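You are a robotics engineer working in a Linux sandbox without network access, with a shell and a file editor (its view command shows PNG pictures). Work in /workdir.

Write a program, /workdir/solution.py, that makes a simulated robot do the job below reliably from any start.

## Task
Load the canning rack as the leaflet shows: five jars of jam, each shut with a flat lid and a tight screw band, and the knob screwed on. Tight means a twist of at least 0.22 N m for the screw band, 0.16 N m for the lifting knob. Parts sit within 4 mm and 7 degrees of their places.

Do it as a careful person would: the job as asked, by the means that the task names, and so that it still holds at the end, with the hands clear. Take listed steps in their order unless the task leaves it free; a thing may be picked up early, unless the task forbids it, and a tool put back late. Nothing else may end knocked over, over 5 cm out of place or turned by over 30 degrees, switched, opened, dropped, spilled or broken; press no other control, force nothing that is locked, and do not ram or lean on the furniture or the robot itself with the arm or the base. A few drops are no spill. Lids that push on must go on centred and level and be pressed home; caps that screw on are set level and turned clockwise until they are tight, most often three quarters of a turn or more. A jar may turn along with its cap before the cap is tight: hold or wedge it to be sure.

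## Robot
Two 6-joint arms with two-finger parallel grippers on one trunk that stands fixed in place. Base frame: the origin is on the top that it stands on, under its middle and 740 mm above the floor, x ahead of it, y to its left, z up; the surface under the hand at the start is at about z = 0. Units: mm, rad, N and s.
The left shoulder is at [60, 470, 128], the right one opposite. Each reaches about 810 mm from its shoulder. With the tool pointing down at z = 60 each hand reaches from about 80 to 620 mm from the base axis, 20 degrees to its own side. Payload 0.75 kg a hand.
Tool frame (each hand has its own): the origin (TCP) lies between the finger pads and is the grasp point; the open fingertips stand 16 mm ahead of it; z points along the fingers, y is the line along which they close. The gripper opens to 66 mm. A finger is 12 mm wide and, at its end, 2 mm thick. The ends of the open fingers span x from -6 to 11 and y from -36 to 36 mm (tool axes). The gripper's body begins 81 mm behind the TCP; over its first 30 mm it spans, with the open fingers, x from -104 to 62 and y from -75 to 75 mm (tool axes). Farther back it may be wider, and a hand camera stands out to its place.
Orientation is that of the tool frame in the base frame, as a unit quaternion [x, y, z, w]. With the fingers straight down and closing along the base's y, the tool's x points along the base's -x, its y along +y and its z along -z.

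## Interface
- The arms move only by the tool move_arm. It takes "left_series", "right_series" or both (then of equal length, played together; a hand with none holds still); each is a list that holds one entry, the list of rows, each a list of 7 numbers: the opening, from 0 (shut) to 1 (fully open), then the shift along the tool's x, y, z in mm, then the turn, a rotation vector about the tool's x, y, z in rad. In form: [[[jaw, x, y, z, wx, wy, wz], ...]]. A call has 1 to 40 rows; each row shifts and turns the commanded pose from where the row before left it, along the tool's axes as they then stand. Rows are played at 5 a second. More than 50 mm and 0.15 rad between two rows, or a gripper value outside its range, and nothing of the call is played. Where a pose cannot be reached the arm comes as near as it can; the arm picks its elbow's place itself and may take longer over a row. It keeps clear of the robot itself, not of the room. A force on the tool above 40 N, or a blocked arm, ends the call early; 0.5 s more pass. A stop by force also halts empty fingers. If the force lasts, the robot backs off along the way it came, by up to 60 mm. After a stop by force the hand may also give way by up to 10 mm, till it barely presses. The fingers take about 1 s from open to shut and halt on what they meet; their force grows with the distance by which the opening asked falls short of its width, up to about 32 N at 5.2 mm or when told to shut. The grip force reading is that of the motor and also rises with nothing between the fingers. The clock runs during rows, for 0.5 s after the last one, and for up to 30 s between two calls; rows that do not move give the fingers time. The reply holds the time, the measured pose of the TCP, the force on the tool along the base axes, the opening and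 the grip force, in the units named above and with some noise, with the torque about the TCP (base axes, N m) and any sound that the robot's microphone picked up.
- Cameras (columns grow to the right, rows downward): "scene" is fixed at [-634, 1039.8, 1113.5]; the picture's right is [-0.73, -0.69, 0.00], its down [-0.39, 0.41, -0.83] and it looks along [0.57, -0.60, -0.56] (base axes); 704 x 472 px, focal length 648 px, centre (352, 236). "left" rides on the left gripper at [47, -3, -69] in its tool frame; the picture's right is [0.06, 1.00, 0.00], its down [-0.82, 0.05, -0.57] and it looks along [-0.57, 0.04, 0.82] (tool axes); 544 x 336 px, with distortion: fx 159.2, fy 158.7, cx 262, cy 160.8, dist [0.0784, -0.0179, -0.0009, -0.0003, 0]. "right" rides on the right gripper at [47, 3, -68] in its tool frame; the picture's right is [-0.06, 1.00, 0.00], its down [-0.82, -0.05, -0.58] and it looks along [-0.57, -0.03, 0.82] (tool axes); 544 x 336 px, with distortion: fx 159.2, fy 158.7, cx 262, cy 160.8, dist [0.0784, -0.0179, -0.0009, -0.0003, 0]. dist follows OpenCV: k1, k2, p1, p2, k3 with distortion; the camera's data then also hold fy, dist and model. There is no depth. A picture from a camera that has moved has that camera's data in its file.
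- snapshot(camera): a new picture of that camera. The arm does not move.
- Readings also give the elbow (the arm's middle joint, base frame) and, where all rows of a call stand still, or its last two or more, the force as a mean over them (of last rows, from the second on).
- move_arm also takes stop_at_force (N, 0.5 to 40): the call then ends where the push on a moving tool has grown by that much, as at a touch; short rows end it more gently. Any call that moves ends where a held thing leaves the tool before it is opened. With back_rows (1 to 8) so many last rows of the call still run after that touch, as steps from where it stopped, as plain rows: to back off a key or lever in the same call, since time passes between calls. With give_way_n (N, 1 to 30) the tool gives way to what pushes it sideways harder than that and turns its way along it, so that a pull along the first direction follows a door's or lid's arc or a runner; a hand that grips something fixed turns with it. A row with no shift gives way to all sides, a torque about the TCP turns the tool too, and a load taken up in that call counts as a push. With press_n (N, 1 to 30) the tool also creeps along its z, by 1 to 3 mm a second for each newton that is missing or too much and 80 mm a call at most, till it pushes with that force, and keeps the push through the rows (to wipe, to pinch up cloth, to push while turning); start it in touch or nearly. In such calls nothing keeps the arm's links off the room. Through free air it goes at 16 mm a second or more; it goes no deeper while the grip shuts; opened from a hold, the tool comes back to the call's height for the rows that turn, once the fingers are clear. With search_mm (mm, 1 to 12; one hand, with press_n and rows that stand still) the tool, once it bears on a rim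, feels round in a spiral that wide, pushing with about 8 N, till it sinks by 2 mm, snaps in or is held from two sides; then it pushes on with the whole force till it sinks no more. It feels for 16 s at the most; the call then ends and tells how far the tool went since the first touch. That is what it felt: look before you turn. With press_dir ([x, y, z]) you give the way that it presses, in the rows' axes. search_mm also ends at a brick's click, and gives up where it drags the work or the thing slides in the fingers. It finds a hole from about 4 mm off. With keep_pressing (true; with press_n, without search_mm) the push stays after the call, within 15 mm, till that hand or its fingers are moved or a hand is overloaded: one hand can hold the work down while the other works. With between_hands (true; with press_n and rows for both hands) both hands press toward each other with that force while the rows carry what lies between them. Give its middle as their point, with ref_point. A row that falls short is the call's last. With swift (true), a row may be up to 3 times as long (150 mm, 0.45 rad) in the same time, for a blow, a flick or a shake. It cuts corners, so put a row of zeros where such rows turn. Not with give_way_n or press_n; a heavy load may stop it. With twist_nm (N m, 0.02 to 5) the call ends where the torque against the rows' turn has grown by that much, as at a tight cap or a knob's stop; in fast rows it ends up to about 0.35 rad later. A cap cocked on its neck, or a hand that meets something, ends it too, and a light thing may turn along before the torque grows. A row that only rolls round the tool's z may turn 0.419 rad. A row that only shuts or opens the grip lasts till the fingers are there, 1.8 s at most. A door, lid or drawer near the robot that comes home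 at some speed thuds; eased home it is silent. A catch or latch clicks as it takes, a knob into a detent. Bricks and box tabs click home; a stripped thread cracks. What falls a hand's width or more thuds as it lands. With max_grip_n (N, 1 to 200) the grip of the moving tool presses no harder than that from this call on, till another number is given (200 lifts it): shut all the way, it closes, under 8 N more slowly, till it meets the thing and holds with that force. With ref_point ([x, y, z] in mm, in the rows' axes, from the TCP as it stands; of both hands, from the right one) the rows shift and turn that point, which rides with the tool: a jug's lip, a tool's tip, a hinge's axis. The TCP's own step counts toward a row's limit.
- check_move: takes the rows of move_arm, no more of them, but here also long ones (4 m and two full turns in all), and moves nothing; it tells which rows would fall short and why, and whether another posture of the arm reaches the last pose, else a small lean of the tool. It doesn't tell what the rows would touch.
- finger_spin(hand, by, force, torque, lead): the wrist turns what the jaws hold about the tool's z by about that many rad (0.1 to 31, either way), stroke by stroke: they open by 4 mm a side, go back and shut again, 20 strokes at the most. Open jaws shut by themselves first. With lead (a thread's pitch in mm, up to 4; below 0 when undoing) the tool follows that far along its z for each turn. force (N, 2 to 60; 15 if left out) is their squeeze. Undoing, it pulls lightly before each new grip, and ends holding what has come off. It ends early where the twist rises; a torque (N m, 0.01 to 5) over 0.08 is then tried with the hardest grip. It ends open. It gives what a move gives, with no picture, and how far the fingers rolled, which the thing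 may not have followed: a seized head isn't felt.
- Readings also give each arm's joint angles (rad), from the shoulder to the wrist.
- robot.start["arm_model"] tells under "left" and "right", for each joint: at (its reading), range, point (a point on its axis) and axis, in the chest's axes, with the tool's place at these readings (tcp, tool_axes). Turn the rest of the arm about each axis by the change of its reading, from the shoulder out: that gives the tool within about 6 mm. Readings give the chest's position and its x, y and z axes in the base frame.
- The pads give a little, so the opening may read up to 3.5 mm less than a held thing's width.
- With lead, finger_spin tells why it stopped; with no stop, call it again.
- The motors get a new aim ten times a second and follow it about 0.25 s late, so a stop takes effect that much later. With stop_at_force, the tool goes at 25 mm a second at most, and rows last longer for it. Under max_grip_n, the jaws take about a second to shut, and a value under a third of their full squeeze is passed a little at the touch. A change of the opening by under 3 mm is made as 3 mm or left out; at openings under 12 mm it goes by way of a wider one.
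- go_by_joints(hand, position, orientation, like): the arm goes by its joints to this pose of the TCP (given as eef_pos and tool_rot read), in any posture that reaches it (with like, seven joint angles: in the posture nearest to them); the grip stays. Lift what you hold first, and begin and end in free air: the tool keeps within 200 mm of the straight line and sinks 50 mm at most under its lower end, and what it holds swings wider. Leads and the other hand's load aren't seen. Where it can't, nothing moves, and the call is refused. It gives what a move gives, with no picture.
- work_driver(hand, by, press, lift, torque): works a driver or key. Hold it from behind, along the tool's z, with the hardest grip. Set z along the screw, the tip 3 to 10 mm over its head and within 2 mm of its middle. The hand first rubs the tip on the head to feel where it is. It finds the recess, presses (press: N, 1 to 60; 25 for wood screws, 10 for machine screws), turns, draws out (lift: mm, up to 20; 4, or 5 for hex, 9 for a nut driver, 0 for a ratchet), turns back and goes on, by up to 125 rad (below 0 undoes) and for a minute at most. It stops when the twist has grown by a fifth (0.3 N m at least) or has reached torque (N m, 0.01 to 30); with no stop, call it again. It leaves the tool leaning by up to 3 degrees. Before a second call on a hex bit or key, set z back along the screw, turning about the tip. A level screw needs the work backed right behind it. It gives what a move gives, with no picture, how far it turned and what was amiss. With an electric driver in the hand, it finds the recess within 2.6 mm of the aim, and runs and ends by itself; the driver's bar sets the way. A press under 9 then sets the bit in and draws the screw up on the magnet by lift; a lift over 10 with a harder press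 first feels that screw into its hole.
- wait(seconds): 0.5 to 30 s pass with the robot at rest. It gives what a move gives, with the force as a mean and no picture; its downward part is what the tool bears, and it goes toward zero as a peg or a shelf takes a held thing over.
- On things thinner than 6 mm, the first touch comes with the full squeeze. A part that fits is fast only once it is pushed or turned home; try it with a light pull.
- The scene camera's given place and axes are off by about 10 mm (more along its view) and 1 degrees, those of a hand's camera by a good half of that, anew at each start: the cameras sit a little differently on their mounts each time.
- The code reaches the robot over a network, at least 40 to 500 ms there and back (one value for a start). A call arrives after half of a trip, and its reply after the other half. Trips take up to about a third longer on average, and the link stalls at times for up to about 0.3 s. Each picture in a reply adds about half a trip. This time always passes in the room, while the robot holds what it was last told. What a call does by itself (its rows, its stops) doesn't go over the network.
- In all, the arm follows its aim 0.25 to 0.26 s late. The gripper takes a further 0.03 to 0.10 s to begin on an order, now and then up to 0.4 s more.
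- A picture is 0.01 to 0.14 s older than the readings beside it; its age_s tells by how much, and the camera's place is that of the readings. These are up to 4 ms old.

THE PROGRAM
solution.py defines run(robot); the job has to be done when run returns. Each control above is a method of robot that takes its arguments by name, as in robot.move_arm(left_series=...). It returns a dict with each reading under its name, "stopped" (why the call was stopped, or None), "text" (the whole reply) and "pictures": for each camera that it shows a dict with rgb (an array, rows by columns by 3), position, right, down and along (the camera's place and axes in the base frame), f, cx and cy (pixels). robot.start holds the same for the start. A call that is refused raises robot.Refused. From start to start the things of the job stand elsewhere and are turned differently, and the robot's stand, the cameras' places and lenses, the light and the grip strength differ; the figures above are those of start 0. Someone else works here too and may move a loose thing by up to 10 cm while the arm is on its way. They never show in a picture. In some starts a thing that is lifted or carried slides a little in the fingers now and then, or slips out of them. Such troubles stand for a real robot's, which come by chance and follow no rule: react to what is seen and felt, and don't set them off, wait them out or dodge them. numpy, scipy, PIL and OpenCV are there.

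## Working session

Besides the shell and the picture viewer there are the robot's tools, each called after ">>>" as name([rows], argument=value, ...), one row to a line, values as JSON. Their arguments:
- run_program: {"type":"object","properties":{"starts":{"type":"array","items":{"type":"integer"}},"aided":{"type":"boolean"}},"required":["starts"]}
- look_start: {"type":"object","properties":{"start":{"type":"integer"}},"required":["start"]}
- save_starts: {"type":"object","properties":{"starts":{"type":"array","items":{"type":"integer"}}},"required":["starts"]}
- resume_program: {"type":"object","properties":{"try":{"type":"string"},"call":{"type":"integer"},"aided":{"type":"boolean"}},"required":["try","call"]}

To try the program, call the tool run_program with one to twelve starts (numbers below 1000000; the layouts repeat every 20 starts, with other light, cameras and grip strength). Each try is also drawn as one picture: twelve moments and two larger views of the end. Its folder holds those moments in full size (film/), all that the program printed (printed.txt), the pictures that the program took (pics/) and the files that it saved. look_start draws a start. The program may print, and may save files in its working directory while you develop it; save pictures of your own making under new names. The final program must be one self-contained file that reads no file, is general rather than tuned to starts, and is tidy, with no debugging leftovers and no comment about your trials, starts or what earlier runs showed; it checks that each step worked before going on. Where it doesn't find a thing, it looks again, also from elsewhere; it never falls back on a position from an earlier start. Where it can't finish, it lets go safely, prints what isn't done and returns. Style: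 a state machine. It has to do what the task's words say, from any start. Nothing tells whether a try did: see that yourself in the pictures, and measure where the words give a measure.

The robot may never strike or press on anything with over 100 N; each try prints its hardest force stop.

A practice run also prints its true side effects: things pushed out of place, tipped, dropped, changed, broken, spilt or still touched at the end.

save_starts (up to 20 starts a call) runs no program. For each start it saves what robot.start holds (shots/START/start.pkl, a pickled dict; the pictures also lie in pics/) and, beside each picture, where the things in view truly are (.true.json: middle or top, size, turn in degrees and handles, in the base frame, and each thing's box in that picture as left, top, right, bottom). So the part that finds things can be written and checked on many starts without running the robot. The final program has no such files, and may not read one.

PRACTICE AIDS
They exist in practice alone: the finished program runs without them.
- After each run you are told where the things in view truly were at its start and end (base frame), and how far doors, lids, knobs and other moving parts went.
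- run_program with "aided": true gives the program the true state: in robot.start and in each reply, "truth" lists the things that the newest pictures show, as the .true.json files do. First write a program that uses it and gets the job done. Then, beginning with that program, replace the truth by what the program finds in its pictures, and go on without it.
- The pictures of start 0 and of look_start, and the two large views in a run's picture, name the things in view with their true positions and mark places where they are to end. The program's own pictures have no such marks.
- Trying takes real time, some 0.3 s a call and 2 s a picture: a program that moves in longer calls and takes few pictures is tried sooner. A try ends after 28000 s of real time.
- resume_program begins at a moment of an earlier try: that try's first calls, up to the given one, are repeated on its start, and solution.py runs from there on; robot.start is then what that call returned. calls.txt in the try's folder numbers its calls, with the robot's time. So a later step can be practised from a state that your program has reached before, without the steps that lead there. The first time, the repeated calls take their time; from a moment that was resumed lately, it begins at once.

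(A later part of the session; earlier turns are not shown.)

>>> run_program(starts=[30,31,32,33,34,35,36,37,38,39], aided=true)

```text
start 30: the program ran to its end; ended at 71 s after 62 calls; force stops 0; side effects: none; picture: runs/007_start30/film.png
truly, at the start (base frame, mm): canning rack middle [394.0, -55.0, 50.0], turned -90.0 degrees; canning jar middle [274.0, -243.0, 41.0], turned 90.0 degrees; flat lid middle [286.0, 109.0, 19.0], turned 88.0 degrees; canning jar middle [360.0, -243.0, 41.0], turned 90.0 degrees; flat lid middle [370.0, 106.0, 19.0], turned 88.0 degrees; canning jar middle [446.0, -242.0, 41.0], turned 90.0 degrees; flat lid middle [454.0, 103.0, 19.0], turned 88.0 degrees; canning jar middle [242.0, -346.0, 41.0], turned 140.0 degrees; flat lid middle [289.0, 191.0, 19.0], turned 88.0 degrees; canning jar middle [397.0, -329.0, 41.0], turned -122.0 degrees; flat lid middle [373.0, 188.0, 19.0], turned 88.0 degrees; screw band middle [292.0, 273.0, 16.0], turned 88.0 degrees; screw band middle [413.0, 267.0, 16.0], turned 29.0 degrees; screw band middle [510.0, 212.0, 13.0], turned -56.0 degrees; screw band middle [280.0, 365.0, 16.0], turned -82.0 degrees; screw band middle [442.0, 392.0, 15.0], turned 14.0 degrees
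truly, at the end (base frame, mm): canning rack middle [394.0, -55.0, 50.0], turned -90.0 degrees; canning jar middle [274.0, -243.0, 41.0], turned 90.0 degrees; canning jar middle [360.0, -243.0, 41.0], turned 90.0 degrees; flat lid middle [370.0, 106.0, 19.0], turned 88.0 degrees; canning jar middle [446.0, -242.0, 41.0], turned 90.0 degrees; flat lid middle [454.0, 103.0, 19.0], turned 88.0 degrees; canning jar middle [242.0, -346.0, 41.0], turned 140.0 degrees; flat lid middle [289.0, 191.0, 19.0], turned 88.0 degrees; canning jar middle [397.0, -329.0, 41.0], turned -122.0 degrees; flat lid middle [373.0, 188.0, 19.0], turned 88.0 degrees; screw band middle [292.0, 273.0, 16.0], turned 88.0 degrees; screw band middle [413.0, 267.0, 16.0], turned 29.0 degrees; screw band middle [510.0, 212.0, 13.0], turned -56.0 degrees; screw band middle [280.0, 365.0, 16.0], turned -82.0 degrees; screw band middle [442.0, 392.0, 15.0], turned 14.0 degrees; lifting knob middle [514.0, -334.0, 13.0], turned -54.0 degrees

start 31: the program ran to its end; ended at 64 s after 62 calls; force stops 0; side effects: none; picture: runs/007_start31/film.png
truly, at the start (base frame, mm): canning rack middle [256.0, -8.0, 50.0], turned -176.0 degrees; canning jar middle [224.0, -229.0, 41.0], turned 98.0 degrees; flat lid middle [241.0, 157.0, 19.0], turned 90.0 degrees; canning jar middle [309.0, -216.0, 41.0], turned 98.0 degrees; flat lid middle [325.0, 157.0, 19.0], turned 90.0 degrees; canning jar middle [415.0, -242.0, 41.0], turned 44.0 degrees; flat lid middle [409.0, 157.0, 19.0], turned 90.0 degrees; canning jar middle [203.0, -331.0, 41.0], turned 158.0 degrees; flat lid middle [241.0, 239.0, 19.0], turned 90.0 degrees; canning jar middle [333.0, -353.0, 39.0], turned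 -73.0 degrees; flat lid middle [325.0, 239.0, 19.0], turned 90.0 degrees; screw band middle [241.0, 321.0, 16.0], turned 90.0 degrees; screw band middle [325.0, 321.0, 16.0], turned 90.0 degrees; screw band middle [429.0, 357.0, 16.0], turned -105.0 degrees; screw band middle [241.0, 403.0, 16.0], turned 90.0 degrees; screw band middle [325.0, 403.0, 16.0], turned 90.0 degrees
truly, at the end (base frame, mm): canning rack middle [256.0, -8.0, 50.0], turned -176.0 degrees; canning jar middle [224.0, -229.0, 41.0], turned 98.0 degrees; flat lid middle [241.0, 157.0, 19.0], turned 90.0 degrees; canning jar middle [309.0, -216.0, 41.0], turned 98.0 degrees; flat lid middle [325.0, 157.0, 19.0], turned 90.0 degrees; canning jar middle [415.0, -242.0, 41.0], turned 44.0 degrees; flat lid middle [409.0, 157.0, 19.0], turned 90.0 degrees; canning jar middle [203.0, -331.0, 41.0], turned 158.0 degrees; flat lid middle [241.0, 239.0, 19.0], turned 90.0 degrees; canning jar middle [333.0, -353.0, 39.0], turned -73.0 degrees; flat lid middle [325.0, 239.0, 19.0], turned 90.0 degrees; screw band middle [241.0, 321.0, 16.0], turned 90.0 degrees; screw band middle [325.0, 321.0, 16.0], turned 90.0 degrees; screw band middle [429.0, 357.0, 16.0], turned -105.0 degrees; screw band middle [241.0, 403.0, 16.0], turned 90.0 degrees; screw band middle [325.0, 403.0, 16.0], turned 90.0 degrees

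start 32: the program ran to its end; ended at 64 s after 62 calls; force stops 0; side effects: none; picture: runs/007_start32/film.png
truly, at the start (base frame, mm): canning rack middle [330.0, -71.0, 50.0], turned -101.0 degrees; canning jar middle [230.0, -257.0, 41.0], turned 86.0 degrees; flat lid middle [248.0, 113.0, 19.0], turned 88.0 degrees; canning jar middle [316.0, -264.0, 41.0], turned 86.0 degrees; flat lid middle [332.0, 111.0, 19.0], turned 88.0 degrees; canning jar middle [402.0, -270.0, 41.0], turned 86.0 degrees; flat lid middle [416.0, 108.0, 19.0], turned 88.0 degrees; canning jar middle [187.0, -367.0, 41.0], turned -28.0 degrees; flat lid middle [251.0, 195.0, 19.0], turned 88.0 degrees; canning jar middle [300.0, -388.0, 41.0], turned -146.0 degrees; flat lid middle [335.0, 193.0, 19.0], turned 88.0 degrees; screw band middle [253.0, 277.0, 16.0], turned 88.0 degrees; screw band middle [337.0, 275.0, 16.0], turned 88.0 degrees; screw band middle [433.0, 226.0, 16.0], turned 74.0 degrees; screw band middle [256.0, 359.0, 16.0], turned 88.0 degrees; screw band middle [455.0, 355.0, 16.0], turned -144.0 degrees
truly, at the end (base frame, mm): canning rack middle [330.0, -71.0, 50.0], turned -101.0 degrees; canning jar middle [230.0, -257.0, 41.0], turned 86.0 degrees; flat lid middle [248.0, 113.0, 19.0], turned 88.0 degrees; canning jar middle [316.0, -264.0, 41.0], turned 86.0 degrees; flat lid middle [332.0, 111.0, 19.0], turned 88.0 degrees; canning jar middle [402.0, -270.0, 41.0], turned 86.0 degrees; flat lid middle [416.0, 108.0, 19.0], turned 88.0 degrees; canning jar middle [187.0, -367.0, 41.0], turned -28.0 degrees; flat lid middle [251.0, 195.0, 19.0], turned 88.0 degrees; canning jar middle [300.0, -388.0, 41.0], turned -146.0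 degrees; flat lid middle [335.0, 193.0, 19.0], turned 88.0 degrees; screw band middle [253.0, 277.0, 16.0], turned 88.0 degrees; screw band middle [337.0, 275.0, 16.0], turned 88.0 degrees; screw band middle [433.0, 226.0, 16.0], turned 74.0 degrees; screw band middle [256.0, 359.0, 16.0], turned 88.0 degrees; screw band middle [455.0, 355.0, 16.0], turned -144.0 degrees

start 33: the program ran to its end; ended at 58 s after 62 calls; force stops 0; side effects: none; picture: runs/007_start33/film.png
truly, at the start (base frame, mm): canning rack middle [383.0, -65.0, 50.0], turned -93.0 degrees; canning jar middle [292.0, -276.0, 41.0], turned -146.0 degrees; flat lid middle [295.0, 103.0, 19.0], turned 95.0 degrees; canning jar middle [393.0, -266.0, 41.0], turned 81.0 degrees; flat lid middle [378.0, 110.0, 19.0], turned 95.0 degrees; canning jar middle [478.0, -279.0, 41.0], turned 81.0 degrees; flat lid middle [462.0, 116.0, 19.0], turned 95.0 degrees; canning jar middle [243.0, -384.0, 38.0], turned 46.0 degrees; flat lid middle [288.0, 184.0, 19.0], turned 95.0 degrees; canning jar middle [380.0, -351.0, 41.0], turned 81.0 degrees; flat lid middle [372.0, 191.0, 19.0], turned 95.0 degrees; screw band middle [474.0, 197.0, 16.0], turned -50.0 degrees; screw band middle [310.0, 272.0, 16.0], turned 168.0 degrees; screw band middle [473.0, 297.0, 16.0], turned -120.0 degrees; screw band middle [282.0, 377.0, 16.0], turned -171.0 degrees; screw band middle [435.0, 404.0, 14.0], turned 140.0 degrees
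truly, at the end (base frame, mm): canning rack middle [383.0, -65.0, 50.0], turned -93.0 degrees; canning jar middle [292.0, -276.0, 41.0], turned -146.0 degrees; flat lid middle [295.0, 103.0, 19.0], turned 95.0 degrees; canning jar middle [393.0, -266.0, 41.0], turned 81.0 degrees; flat lid middle [378.0, 110.0, 19.0], turned 95.0 degrees; canning jar middle [478.0, -279.0, 41.0], turned 81.0 degrees; flat lid middle [462.0, 116.0, 19.0], turned 95.0 degrees; canning jar middle [243.0, -384.0, 38.0], turned 46.0 degrees; flat lid middle [288.0, 184.0, 19.0], turned 95.0 degrees; canning jar middle [380.0, -351.0, 41.0], turned 81.0 degrees; flat lid middle [372.0, 191.0, 19.0], turned 95.0 degrees; screw band middle [474.0, 197.0, 16.0], turned -50.0 degrees; screw band middle [310.0, 272.0, 16.0], turned 168.0 degrees; screw band middle [473.0, 297.0, 16.0], turned -120.0 degrees; screw band middle [282.0, 377.0, 16.0], turned -171.0 degrees; screw band middle [435.0, 404.0, 14.0], turned 140.0 degrees

start 34: the program ran to its end; ended at 58 s after 62 calls; force stops 0; side effects: none; picture: runs/007_start34/film.png
truly, at the start (base frame, mm): canning rack middle [261.0, -72.0, 50.0], turned -97.0 degrees; canning jar middle [116.0, -250.0, 37.0], turned 138.0 degrees; flat lid middle [200.0, 102.0, 19.0], turned 89.0 degrees; canning jar middle [262.0, -251.0, 41.0], turned 90.0 degrees; flat lid middle [284.0, 100.0, 19.0], turned 89.0 degrees; canning jar middle [348.0, -251.0, 41.0], turned 90.0 degrees; flat lid middle [368.0, 98.0, 19.0], turned 89.0 degrees; canning jar middle [177.0, -338.0, 41.0], turned 90.0 degrees; flat lid middle [202.0, 184.0, 19.0], turned 89.0 degrees; canning jar middle [263.0, -337.0, 41.0], turned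 90.0 degrees; flat lid middle [286.0, 182.0, 19.0], turned 89.0 degrees; screw band middle [205.0, 255.0, 16.0], turned -85.0 degrees; screw band middle [288.0, 264.0, 16.0], turned 89.0 degrees; screw band middle [395.0, 278.0, 16.0], turned 82.0 degrees; screw band middle [206.0, 348.0, 16.0], turned 89.0 degrees; screw band middle [362.0, 386.0, 14.0], turned -45.0 degrees
truly, at the end (base frame, mm): canning rack middle [261.0, -72.0, 50.0], turned -97.0 degrees; canning jar middle [116.0, -250.0, 37.0], turned 138.0 degrees; flat lid middle [200.0, 102.0, 19.0], turned 89.0 degrees; canning jar middle [262.0, -251.0, 41.0], turned 90.0 degrees; flat lid middle [284.0, 100.0, 19.0], turned 89.0 degrees; canning jar middle [348.0, -251.0, 41.0], turned 90.0 degrees; flat lid middle [368.0, 98.0, 19.0], turned 89.0 degrees; canning jar middle [177.0, -338.0, 41.0], turned 90.0 degrees; flat lid middle [202.0, 184.0, 19.0], turned 89.0 degrees; canning jar middle [263.0, -337.0, 41.0], turned 90.0 degrees; flat lid middle [286.0, 182.0, 19.0], turned 89.0 degrees; screw band middle [205.0, 255.0, 16.0], turned -85.0 degrees; screw band middle [288.0, 264.0, 16.0], turned 89.0 degrees; screw band middle [395.0, 278.0, 16.0], turned 82.0 degrees; screw band middle [206.0, 348.0, 16.0], turned 89.0 degrees; screw band middle [362.0, 386.0, 14.0], turned -45.0 degrees

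start 35: the program ran to its end; ended at 77 s after 62 calls; force stops 0; side effects: none; picture: runs/007_start35/film.png
truly, at the start (base frame, mm): canning rack middle [325.0, -15.0, 50.0], turned -90.0 degrees; canning jar middle [249.0, -170.0, 41.0], turned -53.0 degrees; flat lid middle [243.0, 151.0, 19.0], turned 87.0 degrees; canning jar middle [363.0, -215.0, 41.0], turned 17.0 degrees; flat lid middle [326.0, 147.0, 19.0], turned 87.0 degrees; canning jar middle [344.0, -336.0, 39.0], turned -101.0 degrees; flat lid middle [410.0, 143.0, 19.0], turned 87.0 degrees; canning jar middle [235.0, -346.0, 37.0], turned 22.0 degrees; flat lid middle [247.0, 233.0, 19.0], turned 87.0 degrees; canning jar middle [446.0, -345.0, 37.0], turned 109.0 degrees; flat lid middle [330.0, 229.0, 19.0], turned 87.0 degrees; screw band middle [250.0, 315.0, 16.0], turned 87.0 degrees; screw band middle [334.0, 311.0, 16.0], turned 87.0 degrees; screw band middle [419.0, 340.0, 16.0], turned 133.0 degrees; screw band middle [254.0, 397.0, 16.0], turned 87.0 degrees; screw band middle [338.0, 393.0, 16.0], turned 87.0 degrees
truly, at the end (base frame, mm): canning rack middle [325.0, -15.0, 50.0], turned -90.0 degrees; canning jar middle [249.0, -170.0, 41.0], turned -53.0 degrees; flat lid middle [243.0, 151.0, 19.0], turned 87.0 degrees; canning jar middle [363.0, -215.0, 41.0], turned 17.0 degrees; flat lid middle [326.0, 147.0, 19.0], turned 87.0 degrees; canning jar middle [344.0, -336.0, 39.0], turned -101.0 degrees; flat lid middle [410.0, 143.0, 19.0], turned 87.0 degrees; canning jar middle [235.0, -346.0, 37.0], turned 22.0 degrees; canning jar middle [446.0, -345.0, 37.0], turned 109.0 degrees; flat lid middle [330.0, 229.0, 19.0], turned 87.0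 degrees; screw band middle [250.0, 315.0, 16.0], turned 87.0 degrees; screw band middle [334.0, 311.0, 16.0], turned 87.0 degrees; screw band middle [419.0, 340.0, 16.0], turned 133.0 degrees; screw band middle [254.0, 397.0, 16.0], turned 87.0 degrees; screw band middle [338.0, 393.0, 16.0], turned 87.0 degrees; lifting knob middle [445.0, -263.0, 21.0], turned -20.0 degrees

start 36: the program ran to its end; ended at 81 s after 62 calls; force stops 0; side effects: none; picture: runs/007_start36/film.png
truly, at the start (base frame, mm): canning rack middle [226.0, -37.0, 50.0], turned 0.0 degrees; canning jar middle [445.0, -346.0, 37.0], turned -34.0 degrees; flat lid middle [233.0, 164.0, 19.0], turned 83.0 degrees; canning jar middle [315.0, -211.0, 41.0], turned 96.0 degrees; flat lid middle [316.0, 153.0, 19.0], turned 83.0 degrees; canning jar middle [400.0, -203.0, 41.0], turned 96.0 degrees; flat lid middle [399.0, 143.0, 19.0], turned 83.0 degrees; canning jar middle [238.0, -305.0, 41.0], turned 96.0 degrees; flat lid middle [243.0, 245.0, 19.0], turned 83.0 degrees; canning jar middle [354.0, -311.0, 41.0], turned 0.0 degrees; flat lid middle [326.0, 235.0, 19.0], turned 83.0 degrees; screw band middle [264.0, 343.0, 16.0], turned -59.0 degrees; screw band middle [350.0, 348.0, 16.0], turned -6.0 degrees; screw band middle [425.0, 238.0, 16.0], turned 179.0 degrees; screw band middle [345.0, 440.0, 15.0], turned 132.0 degrees; screw band middle [444.0, 376.0, 16.0], turned 173.0 degrees
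truly, at the end (base frame, mm): canning rack middle [226.0, -37.0, 50.0], turned 0.0 degrees; canning jar middle [445.0, -346.0, 37.0], turned -34.0 degrees; flat lid middle [233.0, 164.0, 19.0], turned 83.0 degrees; canning jar middle [315.0, -211.0, 41.0], turned 96.0 degrees; flat lid middle [316.0, 153.0, 19.0], turned 83.0 degrees; canning jar middle [400.0, -203.0, 41.0], turned 96.0 degrees; flat lid middle [399.0, 143.0, 19.0], turned 83.0 degrees; canning jar middle [238.0, -305.0, 41.0], turned 96.0 degrees; flat lid middle [243.0, 245.0, 19.0], turned 83.0 degrees; canning jar middle [354.0, -311.0, 41.0], turned 0.0 degrees; flat lid middle [326.0, 235.0, 19.0], turned 83.0 degrees; screw band middle [264.0, 343.0, 16.0], turned -59.0 degrees; screw band middle [350.0, 348.0, 16.0], turned -6.0 degrees; screw band middle [425.0, 238.0, 16.0], turned 179.0 degrees; screw band middle [345.0, 440.0, 15.0], turned 132.0 degrees; screw band middle [444.0, 376.0, 16.0], turned 173.0 degrees

start 37: the program ran to its end; ended at 67 s after 66 calls; force stops 0; side effects: none; picture: runs/007_start37/film.png
truly, at the start (base frame, mm): canning rack middle [399.0, -15.0, 50.0], turned -91.0 degrees; canning jar middle [239.0, -174.0, 41.0], turned 29.0 degrees; flat lid middle [291.0, 157.0, 19.0], turned 90.0 degrees; canning jar middle [357.0, -208.0, 41.0], turned 86.0 degrees; flat lid middle [375.0, 157.0, 19.0], turned 90.0 degrees; canning jar middle [457.0, -219.0, 41.0], turned 90.0 degrees; flat lid middle [459.0, 157.0, 19.0], turned 90.0 degrees; canning jar middle [242.0, -343.0, 38.0], turned -175.0 degrees; flat lid middle [291.0, 239.0, 19.0], turned 90.0 degrees; canning jar middle [351.0, -294.0, 41.0], turned 86.0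 degrees; flat lid middle [375.0, 239.0, 19.0], turned 90.0 degrees; screw band middle [291.0, 321.0, 16.0], turned 90.0 degrees; screw band middle [375.0, 321.0, 16.0], turned 90.0 degrees; screw band middle [468.0, 231.0, 16.0], turned -20.0 degrees; screw band middle [466.0, 437.0, 16.0], turned 26.0 degrees; screw band middle [267.0, 444.0, 13.0], turned 147.0 degrees
truly, at the end (base frame, mm): canning rack middle [399.0, -15.0, 50.0], turned -91.0 degrees; canning jar middle [239.0, -174.0, 41.0], turned 29.0 degrees; flat lid middle [291.0, 157.0, 19.0], turned 90.0 degrees; canning jar middle [357.0, -208.0, 41.0], turned 86.0 degrees; flat lid middle [375.0, 157.0, 19.0], turned 90.0 degrees; canning jar middle [457.0, -219.0, 41.0], turned 90.0 degrees; flat lid middle [459.0, 157.0, 19.0], turned 90.0 degrees; canning jar middle [242.0, -343.0, 38.0], turned -175.0 degrees; flat lid middle [291.0, 239.0, 19.0], turned 90.0 degrees; canning jar middle [351.0, -294.0, 41.0], turned 86.0 degrees; flat lid middle [375.0, 239.0, 19.0], turned 90.0 degrees; screw band middle [291.0, 321.0, 16.0], turned 90.0 degrees; screw band middle [375.0, 321.0, 16.0], turned 90.0 degrees; screw band middle [468.0, 231.0, 16.0], turned -20.0 degrees; screw band middle [466.0, 437.0, 16.0], turned 26.0 degrees; screw band middle [267.0, 444.0, 13.0], turned 147.0 degrees
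knob {'name': 'lifting knob', 'centre': [416.0, -336.0, 21.0], 'size': [32.0, 32.0, 26.0], 'yaw': 14.0, 'tilt': 0, 'foot_top_z': [8.0, 34.0]}

start 38: the program ran to its end; ended at 57 s after 62 calls; force stops 0; side effects: none; picture: runs/007_start38/film.png
truly, at the start (base frame, mm): canning rack middle [325.0, -65.0, 50.0], turned -90.0 degrees; canning jar middle [211.0, -259.0, 41.0], turned -132.0 degrees; flat lid middle [253.0, 100.0, 19.0], turned 94.0 degrees; canning jar middle [299.0, -218.0, 41.0], turned 113.0 degrees; flat lid middle [337.0, 105.0, 19.0], turned 94.0 degrees; canning jar middle [439.0, -308.0, 41.0], turned -71.0 degrees; flat lid middle [420.0, 110.0, 19.0], turned 94.0 degrees; canning jar middle [230.0, -348.0, 41.0], turned 93.0 degrees; flat lid middle [248.0, 181.0, 19.0], turned 94.0 degrees; canning jar middle [335.0, -357.0, 41.0], turned -94.0 degrees; flat lid middle [332.0, 187.0, 19.0], turned 94.0 degrees; screw band middle [243.0, 263.0, 16.0], turned 94.0 degrees; screw band middle [331.0, 288.0, 16.0], turned 174.0 degrees; screw band middle [464.0, 251.0, 13.0], turned 171.0 degrees; screw band middle [238.0, 345.0, 16.0], turned 94.0 degrees; screw band middle [414.0, 367.0, 16.0], turned -95.0 degrees
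truly, at the end (base frame, mm): canning rack middle [325.0, -65.0, 50.0], turned -90.0 degrees; canning jar middle [211.0, -259.0, 41.0], turned -132.0 degrees; flat lid middle [253.0, 100.0, 19.0], turned 94.0 degrees; canning jar middle [299.0, -218.0, 41.0], turned 113.0 degrees; flat lid middle [337.0, 105.0, 19.0], turned 94.0 degrees; canning jar middle [439.0, -308.0, 41.0], turned -71.0 degrees; flat lid middle [420.0, 110.0, 19.0], turned 94.0 degrees; canning jar middle [230.0, -348.0, 41.0], turned 93.0 degrees; flat lid middle [248.0, 181.0, 19.0], turned 94.0 degrees; canning jar middle [335.0, -357.0, 41.0], turned -94.0 degrees; flat lid middle [332.0, 187.0, 19.0], turned 94.0 degrees; screw band middle [243.0, 263.0, 16.0], turned 94.0 degrees; screw band middle [331.0, 288.0, 16.0], turned 174.0 degrees; screw band middle [464.0, 251.0, 13.0], turned 171.0 degrees; screw band middle [238.0, 345.0, 16.0], turned 94.0 degrees; screw band middle [414.0, 367.0, 16.0], turned -95.0 degrees

start 39: the program ran to its end; ended at 59 s after 62 calls; force stops 0; side effects: none; picture: runs/007_start39/film.png
truly, at the start (base frame, mm): canning rack middle [313.0, -58.0, 50.0], turned -90.0 degrees; canning jar middle [234.0, -230.0, 41.0], turned 33.0 degrees; flat lid middle [247.0, 109.0, 19.0], turned 94.0 degrees; canning jar middle [312.0, -258.0, 41.0], turned 81.0 degrees; flat lid middle [331.0, 114.0, 19.0], turned 94.0 degrees; canning jar middle [397.0, -271.0, 41.0], turned 81.0 degrees; flat lid middle [415.0, 119.0, 19.0], turned 94.0 degrees; canning jar middle [196.0, -362.0, 41.0], turned 104.0 degrees; flat lid middle [242.0, 190.0, 19.0], turned 94.0 degrees; canning jar middle [346.0, -386.0, 41.0], turned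 -14.0 degrees; flat lid middle [326.0, 196.0, 19.0], turned 94.0 degrees; screw band middle [237.0, 272.0, 16.0], turned 94.0 degrees; screw band middle [320.0, 277.0, 16.0], turned 94.0 degrees; screw band middle [451.0, 234.0, 15.0], turned 57.0 degrees; screw band middle [230.0, 380.0, 16.0], turned -177.0 degrees; screw band middle [315.0, 359.0, 16.0], turned 94.0 degrees
truly, at the end (base frame, mm): canning rack middle [313.0, -58.0, 50.0], turned -90.0 degrees; canning jar middle [234.0, -230.0, 41.0], turned 33.0 degrees; flat lid middle [247.0, 109.0, 19.0], turned 94.0 degrees; canning jar middle [312.0, -258.0, 41.0], turned 81.0 degrees; flat lid middle [331.0, 114.0, 19.0], turned 94.0 degrees; canning jar middle [397.0, -271.0, 41.0], turned 81.0 degrees; flat lid middle [415.0, 119.0, 19.0], turned 94.0 degrees; canning jar middle [196.0, -362.0, 41.0], turned 104.0 degrees; flat lid middle [242.0, 190.0, 19.0], turned 94.0 degrees; canning jar middle [346.0, -386.0, 41.0], turned -14.0 degrees; flat lid middle [326.0, 196.0, 19.0], turned 94.0 degrees; screw band middle [237.0, 272.0, 16.0], turned 94.0 degrees; screw band middle [320.0, 277.0, 16.0], turned 94.0 degrees; screw band middle [451.0, 234.0, 15.0], turned 57.0 degrees; screw band middle [230.0, 380.0, 16.0], turned -177.0 degrees; screw band middle [315.0, 359.0, 16.0], turned 94.0 degrees
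```

```bash
cd /workdir; df -h . | tail -1; du -sh runs; for d in runs/00[67]_*; do echo $d $(cat $d/printed.txt | cut -c1-200); done
```

```text
/dev/vda        252G  2.2G   79G   3% /
761M	runs
runs/006_start20
runs/006_start21 knob {'name': 'lifting knob', 'centre': [425.0, -329.0, 21.0], 'size': [32.0, 32.0, 26.0], 'yaw': -37.0, 'tilt': 0, 'foot_top_z': [8.0, 34.0]}
runs/006_start22
runs/006_start23
runs/006_start24 skip ('look', {'name': 'screw band', 'centre': [225.0, 447.0, 14.0], 'size': [57.0, 57.0, 15.0], 'yaw': -83.0, 'tilt': 13, 'foot_top_z': [-1.0, 28.0]})
runs/006_start25
runs/006_start26 knob {'name': 'lifting knob', 'centre': [499.0, -387.0, 13.0], 'size': [32.0, 32.0, 26.0], 'yaw': 127.0, 'tilt': 0, 'foot_top_z': [0.0, 26.0]}
runs/006_start27 skip ('look', {'name': 'screw band', 'centre': [218.0, 395.0, 12.0], 'size': [57.0, 57.0, 15.0], 'yaw': -47.0, 'tilt': 10, 'foot_top_z': [-1.0, 26.0]})
runs/006_start28
runs/006_start29
runs/007_start30
runs/007_start31
runs/007_start32
runs/007_start33
runs/007_start34
runs/007_start35
runs/007_start36
runs/007_start37 knob {'name': 'lifting knob', 'centre': [416.0, -336.0, 21.0], 'size': [32.0, 32.0, 26.0], 'yaw': 14.0, 'tilt': 0, 'foot_top_z': [8.0, 34.0]}
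runs/007_start38
runs/007_start39
```

```bash
cd /workdir; ls dev runs v | head -150
```

```text
dev:
__pycache__
build.py
core.py
finger.pkl
fingerba.py
fric.py
kin.py
lib0.py
p1_base.py
p2_arm.py
rack0.py
rack1.py
rack2.py
rackposes.pkl
rec.py
sheet.py
vis0.py

runs:
002_start0
003_start0
003_start3
004_start0
004_start3
005_start0
006_start20
006_start21
006_start22
006_start23
006_start24
006_start25
006_start26
006_start27
006_start28
006_start29
007_start30
007_start31
007_start32
007_start33
007_start34
007_start35
007_start36
007_start37
007_start38
007_start39

v:
a.png
b.png
g0.png
g1.png
g2.png
g3.png
```

```bash
cd /workdir; cat dev/p1_base.py dev/p2_arm.py dev/build.py
```

```text
import cv2
import numpy as np
from scipy import ndimage
from scipy.optimize import least_squares
from scipy.spatial import cKDTree
from scipy.spatial.transform import Rotation

# ---------------------------------------------------------------- geometry (mm, rad)

UP = np.array([0.0, 0.0, 1.0])


def unit(v):
    v = np.asarray(v, float)
    return v / (np.linalg.norm(v, axis=-1, keepdims=True) + 1e-12)


def rot(v):
    """The rotation matrix of a rotation vector."""
    return cv2.Rodrigues(np.asarray(v, float).reshape(3, 1))[0]


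def rotvec(m):
    return Rotation.from_matrix(m).as_rotvec()


def frame(rotation=None, origin=(0.0, 0.0, 0.0)):
    pose = np.eye(4)
    if rotation is not None:
        pose[:3, :3] = rotation
    pose[:3, 3] = origin
    return pose


def inv(pose):
    return frame(pose[:3, :3].T, -pose[:3, :3].T @ pose[:3, 3])


def apply(pose, points):
    return np.asarray(points, float) @ pose[:3, :3].T + pose[:3, 3]


def shifted(pose, by):
    return frame(pose[:3, :3], pose[:3, 3] + by)


def raised(pose, by):
    return shifted(pose, UP * by)


def nudged(pose, x):
    """The pose shifted by x[:3] and turned about its own origin by x[3:], in the outer axes."""
    return frame(rot(x[3:]) @ pose[:3, :3], pose[:3, 3] + x[:3])


def difference(pose, other):
    """The x for which nudged(other, x) is pose."""
    return np.r_[pose[:3, 3] - other[:3, 3], rotvec(pose[:3, :3] @ other[:3, :3].T)]


def swing(a, b):
    """The shortest rotation that takes direction a to direction b."""
    a, b = unit(a), unit(b)
    axis = np.cross(a, b)
    return rot(unit(axis) * np.arctan2(np.linalg.norm(axis), a @ b))


def angle(a, b):
    return float(np.arccos(np.clip(unit(a) @ unit(b), -1, 1)))


def wrap(a):
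    return (a + np.pi) % (2 * np.pi) - np.pi


def heading_of(v):
    return float(np.arctan2(v[1], v[0]))


def level(a):
    """The level unit vector of a heading."""
    return np.array([np.cos(a), np.sin(a), 0.0])


def hand_axes(heading, lean=0.0):
    """Tool axes with the fingers down, the camera facing the heading and the fingers leant toward it."""
    return rot(UP * heading) @ rot([0, -lean, 0]) @ np.diag([-1.0, 1.0, -1.0])


class Trouble(Exception):
    """A step did not work."""


# ---------------------------------------------------------------- the arms

JOINTS = [0, 1, 3, 4, 5, 6]
FULL_OPENING = 66.0
WEIGHTS = np.array([1, 1, 1, 200, 200, 200.0])


class Arm:
    """One arm. Poses are true ones: the joint readings plus offsets that the pictures give."""

    def __init__(self, robot, side):
        self.robot, self.side = robot, side
        model = robot.start["arm_model"][side]
        chest = np.array(robot.start["chest position"])
        self.rest = np.array(model["at"])[JOINTS]
        self.limits = np.array(model["range"])[JOINTS]
        self.pivots = np.array(model["point"])[JOINTS] + chest
        self.axes = unit(np.array(model["axis"])[JOINTS])
        self.tool = frame(rot(rotvec(np.array(model["tool_axes"]).T)), np.array(model["tcp"]) + chest)
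        self.shoulder = self.pivots[1]
        self.offsets = np.zeros(6)
        self.jaw = 1.0
        self.read(robot.start)
        self.aim = self.q + self.lag(self.q).mean(0)

    def forward(self, q):
        """The tool's pose and Jacobian at these joint angles."""
        turn, shift = np.eye(3), np.zeros(3)
        axes, pivots = np.empty((6, 3)), np.empty((6, 3))
        for j in range(6):
            axes[j], pivots[j] = turn @ self.axes[j], turn @ self.pivots[j] + shift
            turn = turn @ rot(self.axes[j] * (q[j] - self.rest[j]))
            shift = pivots[j] - turn @ self.pivots[j]
        pose = frame(turn, shift) @ self.tool
        return pose, np.vstack([np.cross(axes, pose[:3, 3] - pivots).T, axes.T])

    def solve(self, pose, q):
        """The joint angles near q that give the pose, or None."""
        q = np.array(q, float)
        for _ in range(30):
            now, jacobian = self.forward(q)
            error = difference(pose, now) * WEIGHTS
            if np.linalg.norm(error) < 0.01:
                return q
            jacobian = jacobian * WEIGHTS[:, None]
            step = np.linalg.solve(jacobian.T @ jacobian + 4 * np.eye(6), jacobian.T @ error)
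            q += step * min(1.0, 0.4 / (np.abs(step).max() + 1e-9))
        return None

    def wrist(self, pose):
        """The wrist's place, from the shoulder."""
        return pose[:3, 3] - 200 * pose[:3, 2] - self.shoulder

    def posture(self, pose):
        """The elbow-up joint angles for a pose, or None if it is out of comfortable reach."""
        wrist = self.wrist(pose)
        if np.linalg.norm(wrist) > 590 or np.hypot(*wrist[:2]) < 135:
            return None
        bearing = heading_of(wrist)
        guess = self.rest.copy()
        guess[0] += self.axes[0, 2] * wrap(bearing - heading_of(self.wrist(self.tool)))
        turn = rotvec(pose[:3, :3] @ self.forward(guess)[0][:3, :3].T)[2]
        guess[5] = wrap(guess[5] + np.sign(self.axes[5, 2]) * turn)
        q = self.solve(pose, guess)
        if q is None or (q < self.limits[:, 0] + 0.1).any() or (q > self.limits[:, 1] - 0.1).any():
            return None
        return q

    def lag(self, q):
        """How far each joint's aim lies from the joint while it moves up (row 0) or down (row 1)."""
        far = np.hypot(*self.wrist(self.forward(q)[0])[:2]) - 238
        return 1e-3 * np.array([[2.3, -0.7 - 0.018 * far, -1.0, 3.3, 4.3, 2.5],
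                                [-2.3, -14.0 - 0.081 * far, -16.0, -3.3, -3.5, -2.5]])

    def read(self, reply):
        self.reply = reply
        q = np.array(reply[self.side + "_joint angles"])[JOINTS]
        self.read_pose = frame(Rotation.from_quat(reply[self.side + "_tool_rot"]).as_matrix(),
                               reply[self.side + "_eef_pos"])
        exact = self.solve(self.read_pose, q)
        self.q = q if exact is None else exact
        self.width = float(reply[self.side + "_width"])
        self.force = np.array(reply.get(self.side + "_mean force", reply[self.side + "_contact_force"]), float)

    @property
    def pose(self):
        return self.forward(self.q + self.offsets)[0]

    def play(self, rows, **options):
        rows = [[float(v) for v in row] for row in rows]
        self.read(self.robot.move_arm(**{self.side + "_series": [rows]}, **options))
        return self.reply

    def still(self, count):
        return [[self.jaw, 0, 0, 0, 0, 0, 0]] * count

    def set_jaw(self, width, rows=3, **options):
        self.jaw = float(np.clip(width / FULL_OPENING, 0, 1))
        self.play(self.still(rows), **options)

    def track(self, poses, step):
        """Joint readings, one set a row, along straight lines through the poses."""
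        q, here, track = self.q + self.offsets, self.pose, []
        for pose, stride in zip(poses, np.broadcast_to(step, len(poses))):
            gap = difference(pose, here)
            count = int(max(1, np.ceil(np.linalg.norm(gap[:3]) / stride), np.ceil(np.linalg.norm(gap[3:]) / 0.12)))
            for i in range(1, count + 1):
                q = self.solve(nudged(here, gap * i / count), q)
                if q is None or (q < self.limits[:, 0]).any() or (q > self.limits[:, 1]).any():
                    raise Trouble(f"the {self.side} arm can't reach {np.round(pose[:3, 3])}")
                track.append(q - self.offsets)
            here = pose
        return track

    def follow(self, track, free=True, settle=2, **options):
        """Runs along the joint track, aiming each joint ahead by its sag and friction."""
        rows, q, aim, way = [], self.q.copy(), self.aim.copy(), np.zeros(6)
        for goal in track:
            moves = np.abs(goal - q) > 6e-4
            way = np.where(moves, np.sign(goal - q), way)
            q = np.where(moves, goal, q)
            up, down = q + self.lag(q)
            after = np.where(way > 0, up, np.where(way < 0, down, np.clip(aim, down, up)))
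            start, end = self.forward(aim)[0], self.forward(after)[0]
            gap = difference(end, start)
            count = int(max(1, np.ceil(np.linalg.norm(gap[:3]) / 49), np.ceil(np.linalg.norm(gap[3:]) / 0.148)))
            for i in range(count):
                leg = inv(nudged(start, gap * i / count)) @ nudged(start, gap * (i + 1) / count)
                rows.append([self.jaw, *leg[:3, 3], *rotvec(leg[:3, :3])])
            aim = after
        rows += self.still(settle)
        before = self.q.copy()
        while rows and not self.play(rows[:40], **options)["stopped"]:
            rows = rows[40:]
        self.aim = aim
        up, down = self.q + self.lag(self.q)
        if rows or np.abs(self.q - q).max() > 0.06:
            self.aim = (up + down) / 2
            return False
        if free:
            slid = (way != 0) & ((np.abs(self.q - before) > 4e-4) | ((q - self.q) * way > 0))
            self.aim = np.where(slid, aim + 0.7 * (np.where(way > 0, up, down) - aim), aim)
        return True

    def move(self, *poses, step=30.0, **options):
        """Straight lines through the poses; tells whether the whole way was run."""
        return self.follow(self.track(poses, step), **options)

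    def travel(self, pose, step=30.0):
        """To a far pose in free air, by an even change of the joints at an even height."""
        goal = self.posture(pose)
        if goal is None:
            raise Trouble(f"the {self.side} arm can't reach {np.round(pose[:3, 3])}")
        start, low, high = self.q + self.offsets, self.pose[2, 3], pose[2, 3]
        way = [self.forward(start + (goal - start) * t)[0] for t in np.linspace(0, 1, 9)[1:]]
        for t, stop in zip(np.linspace(0, 1, 9)[1:], way):
            stop[2, 3] = low + (high - low) * t
        gaps = [difference(b, a) for a, b in zip([self.pose] + way, way)]
        size = max(max(np.linalg.norm(g[:3]) / step, np.linalg.norm(g[3:]) / 0.12) for g in gaps)
        return self.move(*(way if size > 0.6 else way[1::2] if size > 0.25 else way[-1:]), step=step)

    def settle_at(self, pose, within=0.7, step=15.0):
        """Moves to the pose and takes out what is left of the error."""
        for _ in range(3):
            self.move(pose, step=step)
            if np.linalg.norm(difference(pose, self.pose) * [1, 1, 0.6, 60, 60, 30]) < within:
                break

import glob,sys
def core(): return ''.join(open(f).read() for f in sorted(glob.glob('/workdir/dev/p[0-9]_*.py')))
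if __name__=='__main__':
    open('/workdir/dev/core.py','w').write(core())
    if len(sys.argv)>1 and sys.argv[1]=='final': open('/workdir/solution.py','w').write(core())
```

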